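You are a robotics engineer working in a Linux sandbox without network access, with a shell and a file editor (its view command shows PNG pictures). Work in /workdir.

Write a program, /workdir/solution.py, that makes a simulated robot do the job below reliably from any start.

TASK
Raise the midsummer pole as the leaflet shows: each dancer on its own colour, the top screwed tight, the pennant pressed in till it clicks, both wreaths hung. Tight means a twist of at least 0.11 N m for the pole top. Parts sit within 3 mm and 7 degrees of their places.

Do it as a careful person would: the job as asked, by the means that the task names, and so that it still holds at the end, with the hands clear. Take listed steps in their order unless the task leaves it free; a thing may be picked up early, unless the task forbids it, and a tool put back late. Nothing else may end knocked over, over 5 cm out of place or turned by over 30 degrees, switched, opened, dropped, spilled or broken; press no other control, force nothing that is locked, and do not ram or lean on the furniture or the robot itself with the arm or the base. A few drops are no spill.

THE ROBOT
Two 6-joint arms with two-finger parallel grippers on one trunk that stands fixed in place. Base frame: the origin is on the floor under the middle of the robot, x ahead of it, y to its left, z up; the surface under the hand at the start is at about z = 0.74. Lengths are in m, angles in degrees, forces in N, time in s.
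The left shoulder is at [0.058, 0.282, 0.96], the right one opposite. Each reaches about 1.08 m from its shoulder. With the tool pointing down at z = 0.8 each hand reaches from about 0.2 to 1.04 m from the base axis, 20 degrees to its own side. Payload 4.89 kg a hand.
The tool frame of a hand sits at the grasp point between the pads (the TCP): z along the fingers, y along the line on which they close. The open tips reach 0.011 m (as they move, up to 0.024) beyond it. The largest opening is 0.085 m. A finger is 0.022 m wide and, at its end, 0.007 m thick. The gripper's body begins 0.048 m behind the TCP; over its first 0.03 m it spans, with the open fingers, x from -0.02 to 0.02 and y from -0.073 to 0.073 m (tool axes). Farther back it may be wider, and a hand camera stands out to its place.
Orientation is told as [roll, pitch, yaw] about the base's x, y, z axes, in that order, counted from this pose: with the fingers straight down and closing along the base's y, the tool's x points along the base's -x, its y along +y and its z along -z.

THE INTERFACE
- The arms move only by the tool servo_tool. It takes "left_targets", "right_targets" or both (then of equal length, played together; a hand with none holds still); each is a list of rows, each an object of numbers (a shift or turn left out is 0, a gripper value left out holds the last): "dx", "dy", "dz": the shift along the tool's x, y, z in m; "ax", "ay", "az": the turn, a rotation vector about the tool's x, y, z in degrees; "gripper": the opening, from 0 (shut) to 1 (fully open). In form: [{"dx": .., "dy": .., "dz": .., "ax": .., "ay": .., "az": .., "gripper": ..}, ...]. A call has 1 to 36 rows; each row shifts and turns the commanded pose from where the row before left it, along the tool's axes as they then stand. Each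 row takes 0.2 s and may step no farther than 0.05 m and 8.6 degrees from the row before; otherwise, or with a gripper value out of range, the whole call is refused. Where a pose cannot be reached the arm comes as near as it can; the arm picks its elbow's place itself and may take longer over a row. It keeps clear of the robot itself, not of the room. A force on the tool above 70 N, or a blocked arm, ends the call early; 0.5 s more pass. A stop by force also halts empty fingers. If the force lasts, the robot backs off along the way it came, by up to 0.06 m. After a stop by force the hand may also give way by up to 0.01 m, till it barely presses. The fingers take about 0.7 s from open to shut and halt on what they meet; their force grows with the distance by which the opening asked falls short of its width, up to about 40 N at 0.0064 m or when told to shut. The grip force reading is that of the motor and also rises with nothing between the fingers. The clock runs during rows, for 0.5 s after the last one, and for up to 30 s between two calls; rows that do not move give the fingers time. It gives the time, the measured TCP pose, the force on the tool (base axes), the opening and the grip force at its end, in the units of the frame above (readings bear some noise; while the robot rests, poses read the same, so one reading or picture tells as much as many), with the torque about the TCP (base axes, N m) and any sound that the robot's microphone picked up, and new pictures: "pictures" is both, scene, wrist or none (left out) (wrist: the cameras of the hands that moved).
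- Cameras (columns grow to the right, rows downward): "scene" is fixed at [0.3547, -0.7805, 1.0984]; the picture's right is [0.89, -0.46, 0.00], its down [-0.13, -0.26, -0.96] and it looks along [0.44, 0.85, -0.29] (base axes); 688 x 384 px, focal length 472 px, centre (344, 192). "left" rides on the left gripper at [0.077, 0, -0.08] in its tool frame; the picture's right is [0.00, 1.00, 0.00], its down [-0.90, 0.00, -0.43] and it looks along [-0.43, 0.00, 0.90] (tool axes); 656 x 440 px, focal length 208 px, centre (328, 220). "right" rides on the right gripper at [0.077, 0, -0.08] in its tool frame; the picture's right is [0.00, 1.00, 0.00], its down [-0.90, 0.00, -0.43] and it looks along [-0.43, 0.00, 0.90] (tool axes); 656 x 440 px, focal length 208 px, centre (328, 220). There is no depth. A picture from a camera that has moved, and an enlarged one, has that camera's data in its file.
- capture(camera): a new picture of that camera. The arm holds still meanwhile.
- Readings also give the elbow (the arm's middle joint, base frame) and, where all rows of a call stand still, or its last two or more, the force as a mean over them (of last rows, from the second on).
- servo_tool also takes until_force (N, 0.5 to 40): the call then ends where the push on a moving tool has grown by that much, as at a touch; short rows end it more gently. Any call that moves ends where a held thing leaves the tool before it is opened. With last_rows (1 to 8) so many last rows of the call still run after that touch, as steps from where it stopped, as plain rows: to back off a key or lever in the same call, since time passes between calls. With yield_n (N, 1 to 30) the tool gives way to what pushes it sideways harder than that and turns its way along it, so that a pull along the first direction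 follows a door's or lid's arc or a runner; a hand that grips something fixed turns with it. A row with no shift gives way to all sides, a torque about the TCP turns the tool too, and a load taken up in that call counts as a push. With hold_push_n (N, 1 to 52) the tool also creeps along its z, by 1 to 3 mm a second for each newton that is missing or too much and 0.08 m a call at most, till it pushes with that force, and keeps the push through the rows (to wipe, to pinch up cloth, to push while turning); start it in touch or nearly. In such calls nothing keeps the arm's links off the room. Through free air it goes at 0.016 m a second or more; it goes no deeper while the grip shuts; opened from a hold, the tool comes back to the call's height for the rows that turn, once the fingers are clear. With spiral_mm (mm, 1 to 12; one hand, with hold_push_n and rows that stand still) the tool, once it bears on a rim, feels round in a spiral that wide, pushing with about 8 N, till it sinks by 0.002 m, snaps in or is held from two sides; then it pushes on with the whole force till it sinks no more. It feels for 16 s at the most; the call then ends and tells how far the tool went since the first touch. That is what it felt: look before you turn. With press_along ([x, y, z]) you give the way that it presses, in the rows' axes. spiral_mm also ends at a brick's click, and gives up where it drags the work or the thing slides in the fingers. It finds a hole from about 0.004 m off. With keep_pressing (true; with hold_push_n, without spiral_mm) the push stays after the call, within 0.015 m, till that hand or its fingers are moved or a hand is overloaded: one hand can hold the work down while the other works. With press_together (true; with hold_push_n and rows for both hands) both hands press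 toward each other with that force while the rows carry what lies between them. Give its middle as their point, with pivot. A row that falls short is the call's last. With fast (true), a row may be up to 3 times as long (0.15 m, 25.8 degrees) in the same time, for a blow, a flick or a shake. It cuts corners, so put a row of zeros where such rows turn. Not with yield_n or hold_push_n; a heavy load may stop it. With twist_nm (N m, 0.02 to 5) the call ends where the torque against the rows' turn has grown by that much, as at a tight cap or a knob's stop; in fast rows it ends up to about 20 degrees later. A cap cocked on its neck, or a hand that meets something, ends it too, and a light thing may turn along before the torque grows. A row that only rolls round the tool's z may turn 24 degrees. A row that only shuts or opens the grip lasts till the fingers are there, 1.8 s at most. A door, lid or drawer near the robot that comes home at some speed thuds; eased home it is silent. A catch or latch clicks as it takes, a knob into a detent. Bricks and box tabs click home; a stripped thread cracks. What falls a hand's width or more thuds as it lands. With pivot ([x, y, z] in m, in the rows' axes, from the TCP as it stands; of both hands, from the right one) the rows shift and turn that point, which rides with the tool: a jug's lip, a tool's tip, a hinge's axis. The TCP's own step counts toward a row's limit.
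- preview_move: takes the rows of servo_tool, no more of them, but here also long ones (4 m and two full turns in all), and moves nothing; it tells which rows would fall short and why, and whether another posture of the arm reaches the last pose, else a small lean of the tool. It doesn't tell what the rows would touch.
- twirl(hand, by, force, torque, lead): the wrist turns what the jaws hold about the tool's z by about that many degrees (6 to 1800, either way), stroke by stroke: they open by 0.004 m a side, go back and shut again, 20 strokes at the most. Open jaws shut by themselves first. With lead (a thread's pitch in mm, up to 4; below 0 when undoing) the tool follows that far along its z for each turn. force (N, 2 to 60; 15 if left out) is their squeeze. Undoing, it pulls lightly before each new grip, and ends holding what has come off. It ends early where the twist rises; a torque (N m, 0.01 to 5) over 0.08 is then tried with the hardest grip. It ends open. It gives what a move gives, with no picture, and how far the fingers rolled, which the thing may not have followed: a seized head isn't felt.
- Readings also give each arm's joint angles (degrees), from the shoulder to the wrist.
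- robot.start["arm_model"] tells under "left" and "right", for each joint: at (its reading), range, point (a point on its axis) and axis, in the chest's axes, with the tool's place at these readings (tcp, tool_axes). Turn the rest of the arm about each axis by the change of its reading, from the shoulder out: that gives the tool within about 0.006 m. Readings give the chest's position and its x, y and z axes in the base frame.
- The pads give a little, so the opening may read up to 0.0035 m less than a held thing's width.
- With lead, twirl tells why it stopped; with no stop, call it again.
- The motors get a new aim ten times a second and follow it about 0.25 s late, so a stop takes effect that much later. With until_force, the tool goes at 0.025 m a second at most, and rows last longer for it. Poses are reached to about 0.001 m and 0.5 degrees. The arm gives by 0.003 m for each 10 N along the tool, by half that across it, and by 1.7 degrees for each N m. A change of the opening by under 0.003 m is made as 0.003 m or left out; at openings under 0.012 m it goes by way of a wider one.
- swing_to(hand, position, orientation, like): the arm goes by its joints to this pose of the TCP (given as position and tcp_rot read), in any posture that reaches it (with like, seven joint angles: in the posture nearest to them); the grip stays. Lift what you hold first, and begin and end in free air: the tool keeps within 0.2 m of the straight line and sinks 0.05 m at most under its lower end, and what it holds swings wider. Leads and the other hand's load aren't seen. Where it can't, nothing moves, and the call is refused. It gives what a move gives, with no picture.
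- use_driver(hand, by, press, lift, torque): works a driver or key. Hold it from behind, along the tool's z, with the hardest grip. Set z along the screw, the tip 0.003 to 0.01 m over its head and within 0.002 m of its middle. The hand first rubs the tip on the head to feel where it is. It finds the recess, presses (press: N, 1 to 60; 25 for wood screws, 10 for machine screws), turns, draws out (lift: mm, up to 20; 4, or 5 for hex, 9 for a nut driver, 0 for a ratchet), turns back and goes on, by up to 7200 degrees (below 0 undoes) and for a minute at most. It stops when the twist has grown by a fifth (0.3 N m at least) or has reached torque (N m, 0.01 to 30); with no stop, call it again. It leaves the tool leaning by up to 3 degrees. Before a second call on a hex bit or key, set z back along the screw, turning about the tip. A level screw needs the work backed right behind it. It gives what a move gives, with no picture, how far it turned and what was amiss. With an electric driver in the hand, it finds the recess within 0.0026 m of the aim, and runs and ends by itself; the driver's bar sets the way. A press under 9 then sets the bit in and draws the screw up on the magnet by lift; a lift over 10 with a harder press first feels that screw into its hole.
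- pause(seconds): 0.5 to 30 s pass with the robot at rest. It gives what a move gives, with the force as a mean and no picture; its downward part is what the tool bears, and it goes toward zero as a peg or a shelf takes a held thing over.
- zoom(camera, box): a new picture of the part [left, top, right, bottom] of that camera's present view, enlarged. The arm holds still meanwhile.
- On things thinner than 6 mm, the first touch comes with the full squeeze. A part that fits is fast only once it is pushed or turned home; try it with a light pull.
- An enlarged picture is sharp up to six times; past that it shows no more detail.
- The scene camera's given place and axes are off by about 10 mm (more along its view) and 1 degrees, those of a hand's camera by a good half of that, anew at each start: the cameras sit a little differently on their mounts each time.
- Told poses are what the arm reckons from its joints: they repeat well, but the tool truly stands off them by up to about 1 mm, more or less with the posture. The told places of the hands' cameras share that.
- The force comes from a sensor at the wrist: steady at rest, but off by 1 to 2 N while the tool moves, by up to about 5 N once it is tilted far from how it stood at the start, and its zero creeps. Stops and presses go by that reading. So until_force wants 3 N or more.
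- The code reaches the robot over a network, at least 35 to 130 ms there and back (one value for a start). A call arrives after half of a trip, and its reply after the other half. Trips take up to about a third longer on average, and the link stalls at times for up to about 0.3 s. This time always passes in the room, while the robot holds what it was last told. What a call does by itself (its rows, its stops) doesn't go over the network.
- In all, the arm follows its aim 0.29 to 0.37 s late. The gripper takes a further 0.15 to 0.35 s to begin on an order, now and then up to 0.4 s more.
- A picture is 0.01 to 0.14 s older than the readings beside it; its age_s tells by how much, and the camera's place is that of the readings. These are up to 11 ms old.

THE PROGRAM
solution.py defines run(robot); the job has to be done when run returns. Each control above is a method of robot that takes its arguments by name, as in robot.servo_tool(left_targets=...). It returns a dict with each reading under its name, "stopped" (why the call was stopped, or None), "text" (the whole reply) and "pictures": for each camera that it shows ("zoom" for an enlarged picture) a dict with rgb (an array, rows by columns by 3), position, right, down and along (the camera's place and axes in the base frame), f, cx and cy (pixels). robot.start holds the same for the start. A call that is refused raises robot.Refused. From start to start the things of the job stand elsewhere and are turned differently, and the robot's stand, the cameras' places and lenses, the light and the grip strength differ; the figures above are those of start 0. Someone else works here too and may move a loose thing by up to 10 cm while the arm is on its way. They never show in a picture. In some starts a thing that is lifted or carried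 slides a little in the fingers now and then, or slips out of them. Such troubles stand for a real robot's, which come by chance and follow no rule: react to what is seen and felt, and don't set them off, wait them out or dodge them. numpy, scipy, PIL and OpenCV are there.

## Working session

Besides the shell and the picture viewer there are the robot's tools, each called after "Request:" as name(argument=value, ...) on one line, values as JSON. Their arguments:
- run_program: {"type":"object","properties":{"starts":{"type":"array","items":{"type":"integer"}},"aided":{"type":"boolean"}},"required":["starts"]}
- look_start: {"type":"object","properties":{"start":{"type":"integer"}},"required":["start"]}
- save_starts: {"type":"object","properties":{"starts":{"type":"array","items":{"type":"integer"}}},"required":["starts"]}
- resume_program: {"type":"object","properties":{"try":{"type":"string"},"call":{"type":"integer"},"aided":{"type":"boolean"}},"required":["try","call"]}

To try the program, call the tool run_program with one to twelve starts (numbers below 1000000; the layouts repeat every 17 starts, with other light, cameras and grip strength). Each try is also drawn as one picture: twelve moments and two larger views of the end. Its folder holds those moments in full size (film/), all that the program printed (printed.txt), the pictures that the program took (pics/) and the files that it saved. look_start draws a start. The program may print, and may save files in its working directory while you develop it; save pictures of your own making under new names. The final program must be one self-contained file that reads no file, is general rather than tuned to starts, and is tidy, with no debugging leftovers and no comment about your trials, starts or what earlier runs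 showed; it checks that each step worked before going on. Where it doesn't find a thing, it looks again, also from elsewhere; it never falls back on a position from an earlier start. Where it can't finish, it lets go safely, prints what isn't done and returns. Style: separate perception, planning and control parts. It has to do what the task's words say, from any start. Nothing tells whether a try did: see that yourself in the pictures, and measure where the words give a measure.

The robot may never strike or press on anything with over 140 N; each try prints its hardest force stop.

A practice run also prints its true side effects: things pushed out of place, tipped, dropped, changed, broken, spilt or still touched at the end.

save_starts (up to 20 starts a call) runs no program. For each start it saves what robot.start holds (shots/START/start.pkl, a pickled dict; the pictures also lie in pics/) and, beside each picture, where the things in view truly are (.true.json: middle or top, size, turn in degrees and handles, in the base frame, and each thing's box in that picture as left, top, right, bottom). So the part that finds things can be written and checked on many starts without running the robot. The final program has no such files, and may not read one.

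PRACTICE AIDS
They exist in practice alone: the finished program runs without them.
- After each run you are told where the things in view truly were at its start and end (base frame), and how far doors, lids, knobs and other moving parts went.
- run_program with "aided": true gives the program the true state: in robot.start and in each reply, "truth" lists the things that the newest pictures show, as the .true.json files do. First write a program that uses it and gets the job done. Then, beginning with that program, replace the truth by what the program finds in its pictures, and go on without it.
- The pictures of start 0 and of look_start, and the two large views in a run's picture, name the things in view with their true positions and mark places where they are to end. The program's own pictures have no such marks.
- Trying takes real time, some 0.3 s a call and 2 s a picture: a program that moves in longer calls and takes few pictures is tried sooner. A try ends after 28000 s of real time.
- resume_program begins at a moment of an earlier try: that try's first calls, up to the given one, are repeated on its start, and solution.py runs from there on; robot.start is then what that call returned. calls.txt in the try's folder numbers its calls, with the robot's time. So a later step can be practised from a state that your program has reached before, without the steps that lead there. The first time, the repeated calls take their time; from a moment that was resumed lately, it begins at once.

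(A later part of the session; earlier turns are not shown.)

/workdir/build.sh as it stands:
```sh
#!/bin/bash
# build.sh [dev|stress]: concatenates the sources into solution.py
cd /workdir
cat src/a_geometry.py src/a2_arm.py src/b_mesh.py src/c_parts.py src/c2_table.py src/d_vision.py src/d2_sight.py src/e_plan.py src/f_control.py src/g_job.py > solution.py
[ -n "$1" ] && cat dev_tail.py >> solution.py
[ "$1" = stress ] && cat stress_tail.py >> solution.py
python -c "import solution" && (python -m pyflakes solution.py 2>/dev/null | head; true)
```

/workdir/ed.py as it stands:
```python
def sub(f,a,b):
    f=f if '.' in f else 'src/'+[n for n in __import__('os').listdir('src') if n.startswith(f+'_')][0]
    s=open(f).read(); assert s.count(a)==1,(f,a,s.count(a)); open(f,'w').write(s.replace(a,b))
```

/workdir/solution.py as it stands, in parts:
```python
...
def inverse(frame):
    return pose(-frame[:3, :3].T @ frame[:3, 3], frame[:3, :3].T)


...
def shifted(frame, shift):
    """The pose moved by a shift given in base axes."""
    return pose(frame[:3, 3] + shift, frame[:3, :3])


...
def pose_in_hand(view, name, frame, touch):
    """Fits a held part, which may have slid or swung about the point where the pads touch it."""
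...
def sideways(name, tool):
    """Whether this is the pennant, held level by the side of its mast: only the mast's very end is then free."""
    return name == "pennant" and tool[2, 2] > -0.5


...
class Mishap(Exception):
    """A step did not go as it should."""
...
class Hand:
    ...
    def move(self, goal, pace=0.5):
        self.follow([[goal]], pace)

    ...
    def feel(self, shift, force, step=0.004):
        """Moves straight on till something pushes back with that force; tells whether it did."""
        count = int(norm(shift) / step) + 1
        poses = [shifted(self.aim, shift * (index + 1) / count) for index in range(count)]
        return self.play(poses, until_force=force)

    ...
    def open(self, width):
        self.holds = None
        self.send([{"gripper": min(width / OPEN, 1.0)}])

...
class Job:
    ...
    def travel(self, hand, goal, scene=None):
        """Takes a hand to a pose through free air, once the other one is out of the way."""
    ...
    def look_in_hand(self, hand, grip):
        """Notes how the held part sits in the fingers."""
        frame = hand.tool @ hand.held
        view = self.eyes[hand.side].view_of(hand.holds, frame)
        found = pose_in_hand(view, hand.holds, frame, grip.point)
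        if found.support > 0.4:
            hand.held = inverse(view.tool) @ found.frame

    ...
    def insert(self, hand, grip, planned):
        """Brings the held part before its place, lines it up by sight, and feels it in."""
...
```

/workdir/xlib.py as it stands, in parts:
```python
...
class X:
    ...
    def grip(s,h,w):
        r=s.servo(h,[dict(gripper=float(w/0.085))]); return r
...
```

```bash
cd /workdir; cat > tmp/e2.py <<'EOF'
import sys; sys.path.insert(0,'/workdir')
from ed import sub
sub('g','''        found = pose_in_hand(view, hand.holds, frame, grip.point)
        if found.support > 0.4:
''','''        found = pose_in_hand(view, hand.holds, frame, grip.point)
        if found.proof < 0.55 and sideways(hand.holds, hand.aim):
            raise Mishap(f"the {hand.holds} has swung round in the fingers")
        if found.support > 0.4:
''')
sub('g','''        self.travel(hand, shifted(planned, (0.025 + 0.019 * racked) * Z))
        self.look_in_hand(hand, grip)
''','''        dangling = 0.045 * (name == "pennant" and not racked)       # held by the side of its mast, it may have swung
        self.travel(hand, shifted(planned, (0.025 + 0.019 * racked + dangling) * Z))
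        self.look_in_hand(hand, grip)
''')
sub('g','''            hand.move(shifted(goal @ inverse(hand.held), 0.008 * Z))
            hand.feel(-0.014 * Z, 3, 0.002)
''','''            hand.move(shifted(goal @ inverse(hand.held), (0.008 + dangling) * Z))
            hand.feel(-(0.014 + dangling) * Z, 3, 0.002)
''')
EOF
python tmp/e2.py; ./build.sh; awk 'length>120' solution.py | head; grep -n "SHAKEN" solution.py; for f in runs/022_start{9,10,11,13}/trace.txt; do grep "hand pennant" $f | awk '{print $7}' | cut -d/ -f2 | sort -n | head -4 | tr '\n' ' '; echo; done; grep -n "def fit(" -A50 src/d_vision.py | head -90
```

```text
0.73 0.73 0.73 0.78 
0.74 0.77 0.79 0.80 
0.74 0.74 0.77 0.77 
0.19 0.23 0.26 0.45 
220:def fit(views, model, frame, spread, reaches=(0.006, 0.003, 0.0015, 0.0008, 0.0005), axes=np.eye(3), pivot=None,
221-        spin=0.0):
222-    """Fits the model's pose to the views.
223-
224-    spread says how far the pose may be off: three shifts (m) and three turns (degrees) along axes, about pivot.
225-    spin is a further turn about the model's own z."""
226-    pivot = apply(frame, model.centre) if pivot is None else pivot
227-    spread = np.maximum(np.r_[spread[:3], np.radians(spread[3:]), np.radians(spin)], 1e-7)
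228-    change, now = np.zeros(7), frame
229-    for reach in reaches:
230-        matches = [(view, *match(view, model, now, reach)) for view in views]
231-        if sum(np.count_nonzero(found[-1]) for found in matches) < 8:
232-            return Fit(now, 0.0, 0.0)
233-        for _ in range(4):
234-            slopes, misses, merits, slack = [], [], [], []
235-            for view, points, edges, normals, merit in matches:
236-                world = apply(now, points)
237-                pixels, depths = view.project(world)
238-                pull = np.c_[normals, -(normals * (pixels - view.middle)).sum(axis=1) / view.f] @ view.camera[:3, :3].T
239-                slopes.append(np.c_[pull @ axes, np.cross(world - pivot - axes @ change[:3], pull) @ axes,
240-                                    np.cross(world - now[:3, 3], pull) @ now[:3, 2]])
241-                misses.append(((edges - pixels) * normals).sum(axis=1) * depths / view.f)
242-                merits.append(merit)
243-                slack.append(np.maximum(0.4 * reach, 0.5 * depths / view.f))
244-            slopes, misses, merits, slack = map(np.concatenate, (slopes, misses, merits, slack))
245-            weights = merits / (1 + (misses / slack) ** 2) ** 2 / (2 * slack) ** 2
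246-            normal = slopes.T @ (slopes * weights[:, None]) + np.diag(spread ** -2)
247-            change += np.linalg.solve(normal, slopes.T @ (weights * misses) - change / spread ** 2)
248-            now = shifted(turned(frame, turn(np.degrees(axes @ change[3:6])), pivot), axes @ change[:3])
249-            now = now @ pose(rot=turn(Z, np.degrees(change[6])))
250-    in_place = (merits > 0) & (np.abs(misses) < np.maximum(1.6 * slack, 0.0004))
251-    found = Fit(now, float(in_place.mean()), resemblance(views, model, now))
252-    leverage = (np.linalg.qr(np.vstack([slopes[:, :6], np.diag([0.1] * 3 + [0.003] * 3)]))[0][:-6] ** 2).sum(axis=1)
253-    found.proof = float(np.average(in_place, weights=leverage))
254-    return found
255-
256-
257-def resemblance(views, model, frame):
258-    """Up to 1: how well the model explains what stands out from the known things; nan if it is out of sight."""
259-    agree = total = seen = 0.0
260-    for view in views:
261-        pixels, depths = view.project(apply(frame, model.points))
262-        if depths.min() < 0.02:
263-            continue
264-        scale = view.f / depths.mean()
265-        low, high = np.clip([pixels.min(axis=0) - 0.005 * scale, pixels.max(axis=0) + 0.005 * scale], 0, view.size)
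266-        step = max(0.001 * scale, 1.0, np.sqrt(np.prod(high - low) / 4000))
267-        grid = np.stack(np.meshgrid(*(np.arange(a, b, step) for a, b in zip(low, high))), axis=-1)
268-        if min(grid.shape[:2]) < 4:
269-            continue
270-        (depth, paint), (other_depth, other_paint) = (
```

```bash
cd /workdir; grep -n "hand pennant" runs/022_start13/trace.txt | awk '{split($8,a,"/"); if (a[2]<0.6) print}' | cut -c1-150; rm -rf src_027; cp -r src src_027
```

```text
712:1027 1894.8     ~ hand pennant sup 1.00/1.00 sc -0.01 at [714.1 1.2 1002.0] d [1.0 -0.3 -4.9] [-0.0 3.2 -0.3]
714:1030 1898.5     ~ hand pennant sup 0.94/0.96 sc -0.04 at [718.7 1.5 992.1] d [-0.0 0.0 0.0] [0.0 0.0 -0.1]
718:1039 1909.8     ~ hand pennant sup 0.94/0.96 sc -0.04 at [719.2 1.4 991.8] d [0.0 -0.0 0.0] [0.0 -0.0 0.0]
722:1048 1921.8     ~ hand pennant sup 1.00/1.00 sc -0.05 at [718.5 0.7 991.9] d [-0.0 0.0 0.0] [0.0 0.0 0.0]
726:1057 1933.7     ~ hand pennant sup 1.00/1.00 sc -0.04 at [719.9 0.9 992.4] d [0.4 -0.3 -3.7] [-0.0 2.8 -0.2]
730:1064 1944.7     ~ hand pennant sup 1.00/1.00 sc -0.05 at [719.0 1.1 991.8] d [0.0 -0.0 0.0] [0.0 -0.0 -0.1]
734:1073 1956.7     ~ hand pennant sup 1.00/1.00 sc -0.05 at [718.8 1.3 991.6] d [0.0 0.0 0.0] [0.0 0.0 0.0]
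738:1079 1965.2     ~ hand pennant sup 1.00/1.00 sc -0.04 at [719.6 0.9 992.1] d [0.0 0.0 0.0] [0.0 0.0 -0.0]
742:1087 1976.3     ~ hand pennant sup 1.00/1.00 sc -0.02 at [724.3 1.6 995.1] d [-2.7 -0.3 2.1] [0.0 0.0 -0.1]
746:1096 1988.9     ~ hand pennant sup 1.00/1.00 sc 0.01 at [719.1 0.5 991.2] d [0.0 -0.0 0.0] [-0.0 0.0 -0.0]
750:1105 2000.5     ~ hand pennant sup 1.00/1.00 sc 0.01 at [718.2 0.5 992.0] d [0.0 0.0 0.0] [-0.0 0.0 0.0]
754:1115 2013.4     ~ hand pennant sup 1.00/1.00 sc 0.01 at [718.1 1.5 992.7] d [0.0 -0.0 0.0] [-0.0 0.0 0.0]
758:1123 2023.8     ~ hand pennant sup 1.00/1.00 sc -0.01 at [712.6 0.6 988.4] d [0.4 -0.3 -3.6] [-0.0 2.8 -0.2]
766:1134 2046.3     ~ hand pennant sup 1.00/1.00 sc 0.25 at [834.9 -124.1 761.3] d [-6.7 -0.1 12.6] [0.0 -6.1 0.1]
790:1165 2111.5     ~ hand pennant sup 0.23/0.19 sc -0.01 at [718.4 0.2 1003.3] d [0.1 -0.5 0.0] [0.0 -0.0 0.2]
792:1168 2116.1     ~ hand pennant sup 0.28/0.23 sc -0.01 at [718.3 0.4 992.0] d [-0.2 -0.3 -0.0] [0.0 -0.0 0.6]
796:1177 2130.4     ~ hand pennant sup 0.40/0.45 sc -0.02 at [718.1 0.0 992.7] d [-0.7 -0.9 -0.0] [-0.0 -0.0 -1.8]
800:1185 2143.4     ~ hand pennant sup 0.27/0.26 sc -0.02 at [718.9 0.1 992.2] d [0.0 -0.3 0.0] [0.0 -0.0 0.5]
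804:1192 2154.9     ~ hand pennant sup 0.93/0.92 sc -0.02 at [717.6 2.5 993.1] d [-1.0 1.2 -0.9] [0.0 1.1 0.1]
808:1201 2169.3     ~ hand pennant sup 1.00/1.00 sc -0.02 at [718.3 1.4 991.9] d [-0.1 0.3 0.0] [0.0 0.0 0.3]
812:1207 2177.6     ~ hand pennant sup 1.00/1.00 sc -0.01 at [719.2 0.9 991.7] d [0.0 -0.0 0.0] [0.0 0.0 -0.0]
816:1216 2189.5     ~ hand pennant sup 1.00/1.00 sc -0.02 at [718.4 0.2 991.8] d [-0.0 0.0 0.0] [0.0 0.0 -0.0]
820:1226 2202.4     ~ hand pennant sup 0.87/0.84 sc -0.04 at [714.8 1.0 990.9] d [0.7 1.4 -4.3] [0.1 3.9 0.2]
824:1235 2216.6     ~ hand pennant sup 0.94/0.90 sc -0.06 at [719.0 0.9 992.1] d [-0.0 0.1 0.0] [0.0 0.0 0.5]
828:1245 2229.6     ~ hand pennant sup 1.00/1.00 sc -0.03 at [718.3 1.3 991.3] d [-0.0 0.0 0.0] [-0.0 0.0 -0.0]
832:1254 2241.4     ~ hand pennant sup 1.00/1.00 sc -0.02 at [719.8 0.7 992.2] d [-0.0 -0.0 0.0] [0.0 0.0 -0.0]
836:1261 2251.0     ~ hand pennant sup 0.92/0.92 sc -0.04 at [721.8 0.3 994.2] d [-1.3 1.2 -0.3] [-0.0 0.8 0.1]
844:1271 2272.8     ~ hand pennant sup 0.92/0.92 sc 0.26 at [834.2 -113.0 769.6] d [0.1 -0.0 0.0] [0.0 0.0 -0.1]
868:1305 2339.5     ~ hand pennant sup 1.00/1.00 sc 0.00 at [716.3 2.0 1004.2] d [-1.1 0.5 -1.4] [0.0 1.4 0.5]
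870:1308 2342.4     ~ hand pennant sup 1.00/1.00 sc -0.02 at [717.4 1.9 992.0] d [-0.0 0.0 0.0] [0.0 0.0 0.0]
874:1318 2355.6     ~ hand pennant sup 1.00/1.00 sc -0.02 at [719.6 1.2 991.9] d [-0.0 0.0 0.0] [0.0 0.0 0.0]
878:1329 2370.0     ~ hand pennant sup 1.00/1.00 sc -0.04 at [718.4 1.1 992.3] d [-0.0 -0.0 0.0] [0.0 0.0 -0.0]
882:1338 2381.6     ~ hand pennant sup 1.00/1.00 sc -0.01 at [720.3 1.3 991.9] d [-1.3 0.5 -0.9] [0.0 1.2 0.5]
886:1347 2394.7     ~ hand pennant sup 1.00/1.00 sc -0.01 at [718.6 1.4 991.6] d [-0.0 0.1 0.0] [0.0 0.0 0.1]
890:1357 2407.6     ~ hand pennant sup 1.00/1.00 sc -0.01 at [718.6 1.0 992.0] d [0.0 -0.0 0.0] [0.0 0.0 0.0]
894:1365 2418.2     ~ hand pennant sup 1.00/1.00 sc -0.01 at [719.3 1.3 992.3] d [-0.0 -0.0 0.0] [0.0 0.0 -0.0]
898:1374 2430.4     ~ hand pennant sup 1.00/1.00 sc -0.01 at [718.2 1.4 991.9] d [-1.4 0.5 -0.9] [0.0 1.2 0.5]
902:1383 2442.9     ~ hand pennant sup 1.00/1.00 sc -0.00 at [718.2 1.5 991.8] d [-0.0 0.1 0.0] [0.0 0.0 0.1]
906:1392 2454.6     ~ hand pennant sup 1.00/1.00 sc -0.02 at [718.6 1.7 992.2] d [-0.0 -0.0 0.0] [0.0 0.0 -0.1]
910:1401 2466.2     ~ hand pennant sup 1.00/1.00 sc -0.01 at [719.3 1.1 991.7] d [0.0 0.0 0.0] [0.0 0.0 0.0]
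914:1407 2474.4     ~ hand pennant sup 1.00/1.00 sc -0.01 at [719.2 0.9 991.6] d [-1.3 0.5 -0.9] [0.0 1.2 0.4]
922:1415 2492.9     ~ hand pennant sup 0.93/0.92 sc 0.26 at [835.2 -112.3 770.3] d [0.1 -0.1 0.0] [0.0 0.0 -0.1]
```

Request:
run_program(starts=[318,336,354,372,390,408,426,444,462,480,498,516])

```text
start 318: the program ran to its end; ended at 1099 s after 562 calls; force stops 0; side effects: none; picture: runs/027_start318/film.png
truly, at the start (base frame, m): maypole foot middle [0.878, 0.05, 0.756], turned 145.0 degrees; peg dancer middle [0.783, 0.25, 0.766], turned -127.0 degrees; peg dancer middle [0.685, 0.014, 0.766], turned 152.0 degrees; peg dancer middle [0.644, 0.2, 0.766], turned 117.0 degrees; peg dancer middle [0.843, 0.268, 0.766], turned -77.0 degrees; peg dancer middle [0.818, 0.201, 0.766], turned -69.0 degrees; garlanded pole middle [0.81, -0.19, 0.842], turned -90.0 degrees; crossbar middle [0.666, -0.182, 0.746], turned -104.0 degrees; flower wreath middle [0.805, 0.577, 0.747], turned -61.0 degrees; flower wreath middle [0.711, 0.109, 0.747], turned 115.0 degrees; pole top middle [0.95, -0.292, 0.752], turned -176.0 degrees; pennant middle [0.835, -0.106, 0.777], turned 10.0 degrees
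truly, at the end (base frame, m): maypole foot middle [0.729, -0.01, 0.756], turned 89.0 degrees; peg dancer middle [0.676, -0.009, 0.788], turned -89.0 degrees; peg dancer middle [0.712, -0.059, 0.788], turned -21.0 degrees; peg dancer middle [0.771, -0.042, 0.788], turned 50.0 degrees; peg dancer middle [0.772, 0.021, 0.788], turned 126.0 degrees; peg dancer middle [0.713, 0.041, 0.788], turned -162.0 degrees; garlanded pole middle [0.729, -0.009, 0.84], turned -91.0 degrees; crossbar middle [0.729, -0.009, 0.918], turned -90.0 degrees; flower wreath middle [0.728, 0.063, 0.886], turned 90.0 degrees; flower wreath middle [0.728, -0.081, 0.886], turned 89.0 degrees; pole top middle [0.729, -0.009, 0.951], turned -82.0 degrees; pennant middle [0.73, 0.015, 1.0], turned 89.0 degrees
truly, parts that move: green mailer right inner wall turns from 90 (shut) to 0 (open) degrees: 0 at the start, 0 to 0 on the way, 0 at the end; green mailer right wall top turns from 90 (shut) to 0 (open) degrees: 0 at the start, 0 to 0 on the way, 0 at the end
The pole stands.

start 336: the program ran to its end; ended at 1253 s after 598 calls; force stops 0; side effects: none; picture: runs/027_start336/film.png
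truly, at the start (base frame, m): maypole foot middle [0.715, 0.059, 0.756], turned -176.0 degrees; peg dancer middle [0.666, 0.321, 0.766], turned -98.0 degrees; peg dancer middle [0.838, 0.286, 0.766], turned 65.0 degrees; peg dancer middle [0.742, 0.251, 0.766], turned 170.0 degrees; peg dancer middle [0.664, 0.175, 0.766], turned 174.0 degrees; peg dancer middle [0.84, 0.064, 0.766], turned -34.0 degrees; garlanded pole middle [0.81, -0.29, 0.842], turned -90.0 degrees; crossbar middle [0.864, -0.131, 0.746], turned 11.0 degrees; flower wreath middle [0.849, 0.206, 0.747], turned 116.0 degrees; flower wreath middle [0.925, 0.361, 0.747], turned -125.0 degrees; pole top middle [0.704, -0.38, 0.752], turned -136.0 degrees; pennant middle [0.835, -0.206, 0.777], turned 10.0 degrees
truly, at the end (base frame, m): maypole foot middle [0.719, -0.002, 0.756], turned -93.0 degrees; peg dancer middle [0.771, -0.005, 0.788], turned 85.0 degrees; peg dancer middle [0.738, 0.048, 0.788], turned 158.0 degrees; peg dancer middle [0.678, 0.032, 0.788], turned -129.0 degrees; peg dancer middle [0.675, -0.031, 0.788], turned -56.0 degrees; peg dancer middle [0.732, -0.053, 0.788], turned 14.0 degrees; garlanded pole middle [0.719, -0.002, 0.84], turned -96.0 degrees; crossbar middle [0.719, -0.002, 0.918], turned 84.0 degrees; flower wreath middle [0.712, -0.075, 0.886], turned 84.0 degrees; flower wreath middle [0.727, 0.069, 0.886], turned 84.0 degrees; pole top middle [0.719, -0.002, 0.951], turned 155.0 degrees; pennant middle [0.718, -0.026, 1.0], turned -93.0 degrees; address label middle [0.785, 0.62, 0.815], turned -90.0 degrees
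Mishap: the purple dancer slipped out of the fingers
Mishap: the red dancer slipped out of the fingers
The pole stands.

start 354: the program ran to its end; ended at 1074 s after 545 calls; force stops 0; side effects: none; picture: runs/027_start354/film.png
truly, at the start (base frame, m): maypole foot middle [0.845, -0.11, 0.756], turned -2.0 degrees; peg dancer middle [0.897, 0.188, 0.766], turned -23.0 degrees; peg dancer middle [1.04, 0.001, 0.766], turned -50.0 degrees; peg dancer middle [0.728, 0.26, 0.766], turned 80.0 degrees; peg dancer middle [0.748, 0.308, 0.766], turned -12.0 degrees; peg dancer middle [0.679, -0.036, 0.766], turned 125.0 degrees; garlanded pole middle [0.81, -0.39, 0.842], turned -90.0 degrees; crossbar middle [0.65, -0.329, 0.746], turned 86.0 degrees; flower wreath middle [0.715, 0.13, 0.747], turned 105.0 degrees; flower wreath middle [0.869, 0.394, 0.747], turned 57.0 degrees; pole top middle [0.743, -0.269, 0.752], turned -73.0 degrees; pennant middle [0.835, -0.306, 0.777], turned 10.0 degrees; address label middle [0.785, 0.52, 0.815], turned -90.0 degrees; label feeder middle [0.811, 0.52, 0.777], turned -90.0 degrees
truly, at the end (base frame, m): maypole foot middle [0.782, -0.049, 0.756], turned -90.0 degrees; peg dancer middle [0.835, -0.049, 0.788], turned 88.0 degrees; peg dancer middle [0.798, 0.001, 0.788], turned 161.0 degrees; peg dancer middle [0.739, -0.018, 0.788], turned -127.0 degrees; peg dancer middle [0.739, -0.08, 0.788], turned -53.0 degrees; peg dancer middle [0.799, -0.1, 0.788], turned 20.0 degrees; garlanded pole middle [0.782, -0.049, 0.84], turned -90.0 degrees; crossbar middle [0.782, -0.05, 0.918], turned 90.0 degrees; flower wreath middle [0.782, -0.122, 0.886], turned 90.0 degrees; flower wreath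 middle [0.782, 0.023, 0.887], turned 91.0 degrees; pole top middle [0.782, -0.049, 0.951], turned 135.0 degrees; pennant middle [0.782, -0.074, 1.0], turned -90.0 degrees; address label middle [0.785, 0.52, 0.815], turned -90.0 degrees; label feeder middle [0.811, 0.52, 0.777], turned -90.0 degrees
truly, parts that move: green mailer right inner wall turns from 90 (shut) to 0 (open) degrees: 0 at the start, 0 to 0 on the way, 0 at the end; green mailer right wall top turns from 90 (shut) to 0 (open) degrees: 0 at the start, 0 to 0 on the way, 0 at the end
The pole stands.

start 372: the program ran to its end; ended at 1149 s after 558 calls; force stops 0; side effects: none; picture: runs/027_start372/film.png
truly, at the start (base frame, m): maypole foot middle [0.897, -0.054, 0.756], turned -167.0 degrees; peg dancer middle [0.658, -0.096, 0.766], turned 99.0 degrees; peg dancer middle [0.775, -0.106, 0.766], turned 124.0 degrees; peg dancer middle [0.802, 0.143, 0.766], turned -15.0 degrees; peg dancer middle [0.895, 0.388, 0.766], turned 150.0 degrees; peg dancer middle [0.665, 0.202, 0.766], turned 126.0 degrees; garlanded pole middle [0.81, -0.29, 0.842], turned -90.0 degrees; crossbar middle [0.972, -0.291, 0.746], turned -97.0 degrees; flower wreath middle [0.977, 0.144, 0.747], turned -18.0 degrees; flower wreath middle [0.788, 0.482, 0.747], turned 167.0 degrees; pole top middle [0.722, -0.343, 0.752], turned 83.0 degrees; pennant middle [0.835, -0.206, 0.777], turned 10.0 degrees
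truly, at the end (base frame, m): maypole foot middle [0.721, 0.02, 0.756], turned -91.0 degrees; peg dancer middle [0.775, 0.019, 0.788], turned 87.0 degrees; peg dancer middle [0.738, 0.07, 0.788], turned 162.0 degrees; peg dancer middle [0.679, 0.051, 0.788], turned -127.0 degrees; peg dancer middle [0.679, -0.011, 0.788], turned -57.0 degrees; peg dancer middle [0.738, -0.031, 0.788], turned 17.0 degrees; garlanded pole middle [0.721, 0.02, 0.84], turned -94.0 degrees; crossbar middle [0.721, 0.02, 0.918], turned -94.0 degrees; flower wreath middle [0.716, -0.053, 0.886], turned 87.0 degrees; flower wreath middle [0.725, 0.092, 0.886], turned 87.0 degrees; pole top middle [0.721, 0.02, 0.951], turned 156.0 degrees; pennant middle [0.721, -0.005, 1.0], turned -91.0 degrees; address label middle [0.785, 0.62, 0.815], turned -90.0 degrees
truly, parts that move: green mailer right inner wall turns from 90 (shut) to 0 (open) degrees: 0 at the start, 0 to 0 on the way, 0 at the end; green mailer right wall top turns from 90 (shut) to 0 (open) degrees: 0 at the start, 0 to 0 on the way, 0 at the end
The pole stands.

start 390: the program ran to its end; ended at 1885 s after 787 calls; force stops 0; side effects: none; picture: runs/027_start390/film.png
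truly, at the start (base frame, m): maypole foot middle [0.83, -0.128, 0.756], turned -16.0 degrees; peg dancer middle [0.649, -0.137, 0.766], turned -91.0 degrees; peg dancer middle [0.836, 0.021, 0.766], turned -170.0 degrees; peg dancer middle [0.761, 0.073, 0.766], turned -128.0 degrees; peg dancer middle [0.786, 0.404, 0.766], turned 82.0 degrees; peg dancer middle [0.934, 0.023, 0.766], turned -27.0 degrees; garlanded pole middle [0.81, -0.34, 0.842], turned -90.0 degrees; crossbar middle [0.711, -0.176, 0.746], turned -91.0 degrees; flower wreath middle [0.817, 0.204, 0.747], turned 156.0 degrees; flower wreath middle [0.987, 0.318, 0.747], turned 173.0 degrees; pole top middle [0.888, -0.351, 0.752], turned 176.0 degrees; pennant middle [0.835, -0.256, 0.777], turned 10.0 degrees
truly, at the end (base frame, m): maypole foot middle [0.742, -0.059, 0.756], turned -91.0 degrees; peg dancer middle [0.795, -0.06, 0.788], turned 88.0 degrees; peg dancer middle [0.759, -0.009, 0.788], turned 154.0 degrees; peg dancer middle [0.7, -0.028, 0.788], turned -130.0 degrees; peg dancer middle [0.699, -0.09, 0.788], turned -54.0 degrees; peg dancer middle [0.758, -0.11, 0.788], turned 17.0 degrees; garlanded pole middle [0.742, -0.059, 0.84], turned 86.0 degrees; crossbar middle [0.742, -0.059, 0.918], turned -92.0 degrees; flower wreath middle [0.741, -0.132, 0.886], turned 88.0 degrees; flower wreath middle [0.745, 0.012, 0.887], turned 88.0 degrees; pole top middle [0.742, -0.059, 0.951], turned -109.0 degrees; pennant middle [0.741, -0.084, 1.0], turned -91.0 degrees; address label middle [0.785, 0.57, 0.815], turned -90.0 degrees
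truly, parts that move: green mailer right inner wall turns from 90 (shut) to 0 (open) degrees: 0 at the start, 0 to 0 on the way, 0 at the end; green mailer right wall top turns from 90 (shut) to 0 (open) degrees: 0 at the start, 0 to 0 on the way, 0 at the end
Mishap: the pole slipped out of the fingers
The pole stands.

start 408: the program ran to its end; ended at 1099 s after 544 calls; force stops 0; side effects: none; picture: runs/027_start408/film.png
truly, at the start (base frame, m): maypole foot middle [0.788, 0.043, 0.756], turned 178.0 degrees; peg dancer middle [0.921, 0.183, 0.766], turned -146.0 degrees; peg dancer middle [0.676, -0.112, 0.766], turned -149.0 degrees; peg dancer middle [0.662, -0.025, 0.766], turned -141.0 degrees; peg dancer middle [0.651, 0.175, 0.766], turned -129.0 degrees; peg dancer middle [0.813, 0.467, 0.766], turned 96.0 degrees; garlanded pole middle [0.81, -0.29, 0.842], turned -90.0 degrees; crossbar middle [0.714, -0.315, 0.746], turned 142.0 degrees; flower wreath middle [0.731, 0.396, 0.747], turned 165.0 degrees; flower wreath middle [0.826, 0.226, 0.747], turned 134.0 degrees; pole top middle [0.804, -0.08, 0.752], turned -138.0 degrees; pennant middle [0.835, -0.206, 0.777], turned 10.0 degrees
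truly, at the end (base frame, m): maypole foot middle [0.711, 0.068, 0.756], turned 90.0 degrees; peg dancer middle [0.658, 0.068, 0.788], turned -87.0 degrees; peg dancer middle [0.695, 0.018, 0.788], turned -16.0 degrees; peg dancer middle [0.753, 0.037, 0.788], turned 53.0 degrees; peg dancer middle [0.753, 0.1, 0.788], turned 127.0 degrees; peg dancer middle [0.694, 0.119, 0.788], turned -165.0 degrees; garlanded pole middle [0.711, 0.068, 0.84], turned -92.0 degrees; crossbar middle [0.711, 0.068, 0.918], turned 87.0 degrees; flower wreath middle [0.713, 0.139, 0.886], turned 87.0 degrees; flower wreath middle [0.707, -0.004, 0.886], turned 89.0 degrees; pole top middle [0.711, 0.068, 0.951], turned 157.0 degrees; pennant middle [0.711, 0.093, 1.0], turned 90.0 degrees; address label middle [0.785, 0.62, 0.815], turned -90.0 degrees
truly, parts that move: green mailer right inner wall turns from 90 (shut) to 0 (open) degrees: 0 at the start, 0 to 0 on the way, 0 at the end; green mailer right wall top turns from 90 (shut) to 0 (open) degrees: 0 at the start, 0 to 0 on the way, 0 at the end
The pole stands.

start 426: the program ran to its end; ended at 1336 s after 640 calls; force stops 0; side effects: none; picture: runs/027_start426/film.png
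truly, at the start (base frame, m): maypole foot middle [0.885, 0.141, 0.756], turned -146.0 degrees; peg dancer middle [0.714, 0.183, 0.766], turned 116.0 degrees; peg dancer middle [0.714, 0.329, 0.766], turned 60.0 degrees; peg dancer middle [0.888, 0.303, 0.766], turned -59.0 degrees; peg dancer middle [0.655, 0.361, 0.766], turned 90.0 degrees; peg dancer middle [0.787, 0.396, 0.766], turned -56.0 degrees; garlanded pole middle [0.81, -0.19, 0.842], turned -90.0 degrees; crossbar middle [0.715, 0.009, 0.746], turned -119.0 degrees; flower wreath middle [0.678, 0.613, 0.747], turned -170.0 degrees; flower wreath middle [0.862, 0.589, 0.747], turned -54.0 degrees; pole top middle [0.912, -0.022, 0.752], turned 149.0 degrees; pennant middle [0.835, -0.106, 0.777], turned 10.0 degrees; address label middle [0.785, 0.72, 0.815], turned -90.0 degrees; label feeder middle [0.811, 0.72, 0.777], turned -90.0 degrees
truly, at the end (base frame, m): maypole foot middle [0.709, 0.051, 0.756], turned -91.0 degrees; peg dancer middle [0.762, 0.05, 0.788], turned 88.0 degrees; peg dancer middle [0.726, 0.1, 0.788], turned 159.0 degrees; peg dancer middle [0.667, 0.082, 0.788], turned -129.0 degrees; peg dancer middle [0.666, 0.02, 0.788], turned -55.0 degrees; peg dancer middle [0.725, 0.0, 0.788], turned 17.0 degrees; garlanded pole middle [0.709, 0.051, 0.84], turned -94.0 degrees; crossbar middle [0.709, 0.05, 0.918], turned -92.0 degrees; flower wreath middle [0.713, 0.123, 0.886], turned 88.0 degrees; flower wreath middle [0.705, -0.022, 0.886], turned 88.0 degrees; pole top middle [0.709, 0.051, 0.951], turned -177.0 degrees; pennant middle [0.709, 0.026, 1.0], turned -91.0 degrees
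truly, parts that move: green mailer right inner wall turns from 90 (shut) to 0 (open) degrees: 0 at the start, 0 to 0 on the way, 0 at the end; green mailer right wall top turns from 90 (shut) to 0 (open) degrees: 0 at the start, 0 to 0 on the way, 0 at the end
The pole stands.

start 444: the program ran to its end; ended at 1127 s after 534 calls; force stops 0; side effects: none; picture: runs/027_start444/film.png
truly, at the start (base frame, m): maypole foot middle [0.881, 0.104, 0.756], turned 149.0 degrees; peg dancer middle [0.917, 0.302, 0.766], turned 43.0 degrees; peg dancer middle [0.665, 0.475, 0.766], turned -153.0 degrees; peg dancer middle [0.764, 0.244, 0.766], turned 74.0 degrees; peg dancer middle [0.877, 0.38, 0.766], turned -81.0 degrees; peg dancer middle [0.714, 0.253, 0.766], turned -20.0 degrees; garlanded pole middle [0.81, -0.24, 0.842], turned -90.0 degrees; crossbar middle [0.708, -0.186, 0.746], turned -53.0 degrees; flower wreath middle [0.668, 0.392, 0.747], turned 33.0 degrees; flower wreath middle [0.793, 0.337, 0.747], turned -115.0 degrees; pole top middle [0.669, 0.065, 0.752], turned 2.0 degrees; pennant middle [0.835, -0.156, 0.777], turned 10.0 degrees; address label middle [0.785, 0.67, 0.815], turned -90.0 degrees
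truly, at the end (base frame, m): maypole foot middle [0.739, -0.031, 0.756], turned 90.0 degrees; peg dancer middle [0.686, -0.031, 0.788], turned -91.0 degrees; peg dancer middle [0.723, -0.082, 0.788], turned -17.0 degrees; peg dancer middle [0.782, -0.062, 0.788], turned 53.0 degrees; peg dancer middle [0.782, 0.0, 0.788], turned 126.0 degrees; peg dancer middle [0.722, 0.019, 0.788], turned -163.0 degrees; garlanded pole middle [0.739, -0.031, 0.84], turned -92.0 degrees; crossbar middle [0.739, -0.031, 0.918], turned -92.0 degrees; flower wreath middle [0.743, 0.041, 0.886], turned 88.0 degrees; flower wreath middle [0.735, -0.103, 0.886], turned 88.0 degrees; pole top middle [0.739, -0.031, 0.951], turned -180.0 degrees; pennant middle [0.739, -0.007, 1.0], turned 90.0 degrees
truly, parts that move: green mailer right inner wall turns from 90 (shut) to 0 (open) degrees: 0 at the start, 0 to 0 on the way, 0 at the end; green mailer right wall top turns from 90 (shut) to 0 (open) degrees: 0 at the start, 0 to 0 on the way, 0 at the end
The pole stands.

start 462: the program ran to its end; ended at 1121 s after 547 calls; force stops 0; side effects: none; picture: runs/027_start462/film.png
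truly, at the start (base frame, m): maypole foot middle [0.869, -0.044, 0.756], turned 123.0 degrees; peg dancer middle [0.984, 0.206, 0.766], turned 156.0 degrees; peg dancer middle [0.663, -0.055, 0.766], turned -124.0 degrees; peg dancer middle [0.898, 0.237, 0.766], turned 164.0 degrees; peg dancer middle [0.873, 0.106, 0.766], turned -130.0 degrees; peg dancer middle [0.986, 0.143, 0.766], turned 175.0 degrees; garlanded pole middle [0.81, -0.29, 0.842], turned -90.0 degrees; crossbar middle [0.732, -0.065, 0.746], turned 96.0 degrees; flower wreath middle [0.81, 0.203, 0.747], turned 4.0 degrees; flower wreath middle [0.665, 0.23, 0.747], turned -101.0 degrees; pole top middle [0.923, -0.278, 0.752], turned -20.0 degrees; pennant middle [0.835, -0.206, 0.777], turned 10.0 degrees
truly, at the end (base frame, m): maypole foot middle [0.77, -0.049, 0.756], turned 90.0 degrees; peg dancer middle [0.717, -0.049, 0.788], turned -90.0 degrees; peg dancer middle [0.753, -0.099, 0.788], turned -18.0 degrees; peg dancer middle [0.813, -0.08, 0.788], turned 54.0 degrees; peg dancer middle [0.813, -0.018, 0.788], turned 128.0 degrees; peg dancer middle [0.753, 0.001, 0.788], turned -162.0 degrees; garlanded pole middle [0.77, -0.049, 0.84], turned -91.0 degrees; crossbar middle [0.77, -0.049, 0.918], turned 89.0 degrees; flower wreath middle [0.768, -0.121, 0.886], turned 89.0 degrees; flower wreath middle [0.77, 0.023, 0.886], turned 89.0 degrees; pole top middle [0.77, -0.049, 0.951], turned 155.0 degrees; pennant middle [0.77, -0.024, 1.0], turned 90.0 degrees; address label middle [0.785, 0.62, 0.815], turned -90.0 degrees
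truly, parts that move: green mailer right inner wall turns from 90 (shut) to 0 (open) degrees: 0 at the start, 0 to 0 on the way, 0 at the end
The pole stands.

start 480: the program ran to its end; ended at 1121 s after 569 calls; force stops 0; side effects: none; picture: runs/027_start480/film.png
truly, at the start (base frame, m): maypole foot middle [0.9, -0.036, 0.756], turned 128.0 degrees; peg dancer middle [0.792, -0.198, 0.766], turned 117.0 degrees; peg dancer middle [0.813, 0.112, 0.766], turned -83.0 degrees; peg dancer middle [0.75, 0.003, 0.766], turned 134.0 degrees; peg dancer middle [0.726, -0.13, 0.766], turned 4.0 degrees; peg dancer middle [0.791, 0.213, 0.766], turned -37.0 degrees; garlanded pole middle [0.81, -0.34, 0.842], turned -90.0 degrees; crossbar middle [0.697, -0.255, 0.746], turned -97.0 degrees; flower wreath middle [0.965, 0.239, 0.747], turned -94.0 degrees; flower wreath middle [0.67, 0.008, 0.747], turned -94.0 degrees; pole top middle [0.877, -0.377, 0.752], turned 46.0 degrees; pennant middle [0.835, -0.256, 0.777], turned 10.0 degrees
truly, at the end (base frame, m): maypole foot middle [0.782, -0.05, 0.756], turned 91.0 degrees; peg dancer middle [0.728, -0.051, 0.788], turned -88.0 degrees; peg dancer middle [0.766, -0.101, 0.788], turned -20.0 degrees; peg dancer middle [0.825, -0.081, 0.788], turned 55.0 degrees; peg dancer middle [0.824, -0.019, 0.788], turned 126.0 degrees; peg dancer middle [0.764, 0.0, 0.788], turned -162.0 degrees; garlanded pole middle [0.781, -0.05, 0.84], turned -91.0 degrees; crossbar middle [0.781, -0.05, 0.918], turned -90.0 degrees; flower wreath middle [0.78, 0.022, 0.886], turned -90.0 degrees; flower wreath middle [0.783, -0.122, 0.886], turned 90.0 degrees; pole top middle [0.781, -0.05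, 0.951], turned 162.0 degrees; pennant middle [0.781, -0.026, 1.0], turned 90.0 degrees; address label middle [0.785, 0.57, 0.815], turned -90.0 degrees
truly, parts that move: green mailer right inner wall turns from 90 (shut) to 0 (open) degrees: 0 at the start, 0 to 0 on the way, 0 at the end
The pole stands.

start 498: the program ran to its end; ended at 1069 s after 538 calls; force stops 0; side effects: none; picture: runs/027_start498/film.png
truly, at the start (base frame, m): maypole foot middle [0.721, 0.093, 0.756], turned -88.0 degrees; peg dancer middle [0.945, 0.422, 0.766], turned -80.0 degrees; peg dancer middle [0.939, 0.34, 0.766], turned -169.0 degrees; peg dancer middle [1.009, 0.253, 0.766], turned 142.0 degrees; peg dancer middle [0.927, 0.235, 0.766], turned -64.0 degrees; peg dancer middle [0.874, 0.174, 0.766], turned 24.0 degrees; garlanded pole middle [0.81, -0.29, 0.842], turned -90.0 degrees; crossbar middle [0.81, -0.389, 0.746], turned -14.0 degrees; flower wreath middle [0.762, 0.502, 0.747], turned -100.0 degrees; flower wreath middle [0.832, -0.036, 0.747], turned 178.0 degrees; pole top middle [0.688, -0.201, 0.752], turned 10.0 degrees; pennant middle [0.835, -0.206, 0.777], turned 10.0 degrees
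truly, at the end (base frame, m): maypole foot middle [0.72, 0.02, 0.756], turned -90.0 degrees; peg dancer middle [0.773, 0.02, 0.788], turned 91.0 degrees; peg dancer middle [0.737, 0.07, 0.788], turned 161.0 degrees; peg dancer middle [0.678, 0.05, 0.788], turned -125.0 degrees; peg dancer middle [0.678, -0.011, 0.788], turned -53.0 degrees; peg dancer middle [0.737, -0.031, 0.788], turned 18.0 degrees; garlanded pole middle [0.72, 0.02, 0.84], turned -90.0 degrees; crossbar middle [0.721, 0.02, 0.918], turned 90.0 degrees; flower wreath middle [0.722, 0.093, 0.886], turned 90.0 degrees; flower wreath middle [0.721, -0.053, 0.886], turned 90.0 degrees; pole top middle [0.72, 0.02, 0.951], turned 159.0 degrees; pennant middle [0.72, -0.005, 1.0], turned -90.0 degrees; address label middle [0.785, 0.62, 0.815], turned -90.0 degrees
truly, parts that move: green mailer right inner wall turns from 90 (shut) to 0 (open) degrees: 0 at the start, 0 to 0 on the way, 0 at the end; green mailer right wall top turns from 90 (shut) to 0 (open) degrees: 0 at the start, 0 to 0 on the way, 0 at the end
The pole stands.

start 516: the program ran to its end; ended at 1042 s after 510 calls; force stops 0; side effects: none; picture: runs/027_start516/film.png
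truly, at the start (base frame, m): maypole foot middle [0.903, 0.016, 0.756], turned 21.0 degrees; peg dancer middle [0.666, -0.028, 0.766], turned -61.0 degrees; peg dancer middle [0.654, 0.19, 0.766], turned -23.0 degrees; peg dancer middle [0.872, 0.461, 0.766], turned -155.0 degrees; peg dancer middle [0.766, 0.269, 0.766], turned 174.0 degrees; peg dancer middle [0.678, 0.363, 0.766], turned -86.0 degrees; garlanded pole middle [0.81, -0.19, 0.842], turned -90.0 degrees; crossbar middle [0.776, 0.167, 0.746], turned 162.0 degrees; flower wreath middle [0.66, 0.271, 0.747], turned 122.0 degrees; flower wreath middle [0.957, 0.262, 0.747], turned 169.0 degrees; pole top middle [0.882, -0.222, 0.752], turned 56.0 degrees; pennant middle [0.835, -0.106, 0.777], turned 10.0 degrees; address label middle [0.785, 0.72, 0.815], turned -90.0 degrees
truly, at the end (base frame, m): maypole foot middle [0.711, 0.069, 0.756], turned 90.0 degrees; peg dancer middle [0.658, 0.07, 0.788], turned -93.0 degrees; peg dancer middle [0.694, 0.019, 0.788], turned -18.0 degrees; peg dancer middle [0.754, 0.038, 0.788], turned 54.0 degrees; peg dancer middle [0.753, 0.1, 0.788], turned 126.0 degrees; peg dancer middle [0.694, 0.12, 0.788], turned -161.0 degrees; garlanded pole middle [0.711, 0.07, 0.84], turned -91.0 degrees; crossbar middle [0.711, 0.07, 0.918], turned 89.0 degrees; flower wreath middle [0.713, 0.142, 0.886], turned 89.0 degrees; flower wreath middle [0.708, -0.003, 0.886], turned 89.0 degrees; pole top middle [0.711, 0.07, 0.951], turned 161.0 degrees; pennant middle [0.711, 0.094, 1.0], turned 90.0 degrees
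truly, parts that move: green mailer right inner wall turns from 90 (shut) to 0 (open) degrees: 0 at the start, 0 to 0 on the way, 0 at the end
The pole stands.
```

```bash
cd /workdir; cmp solution.py runs/027_start318/solution.py && echo same file; ls runs/027_start318/film; python - <<'EOF'
from PIL import Image
print(Image.open('/workdir/runs/027_start318/film.png').size)
EOF
grep -n -i "start[0-9]\|trial\|debug\|TODO\|pickle\|open(" solution.py | grep -v "\.open(\|def open(" ; grep -n "^import\|^from" solution.py; sed -n 1,14p solution.py; wc -l solution.py
```

```text
same file
00_0s.png
01_47s.png
02_73s.png
03_115s.png
04_199s.png
05_254s.png
06_361s.png
07_447s.png
08_623s.png
09_860s.png
10_956s.png
11_1099s.png
(1280, 1000)
2:import functools
3:import itertools
4:from collections import namedtuple
6:import cv2
7:import numpy as np
8:from scipy import ndimage
9:from scipy.optimize import least_squares
10:from scipy.spatial import cKDTree
11:from scipy.spatial.transform import Rotation
"""Raises the midsummer pole: dancers, pole, crossbar, top, pennant, wreaths."""
import functools
import itertools
from collections import namedtuple

import cv2
import numpy as np
from scipy import ndimage
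from scipy.optimize import least_squares
from scipy.spatial import cKDTree
from scipy.spatial.transform import Rotation

# =============================================================================
# GEOMETRY: poses are 4 x 4 matrices, lengths in m, angles in degrees
2726 solution.py
```

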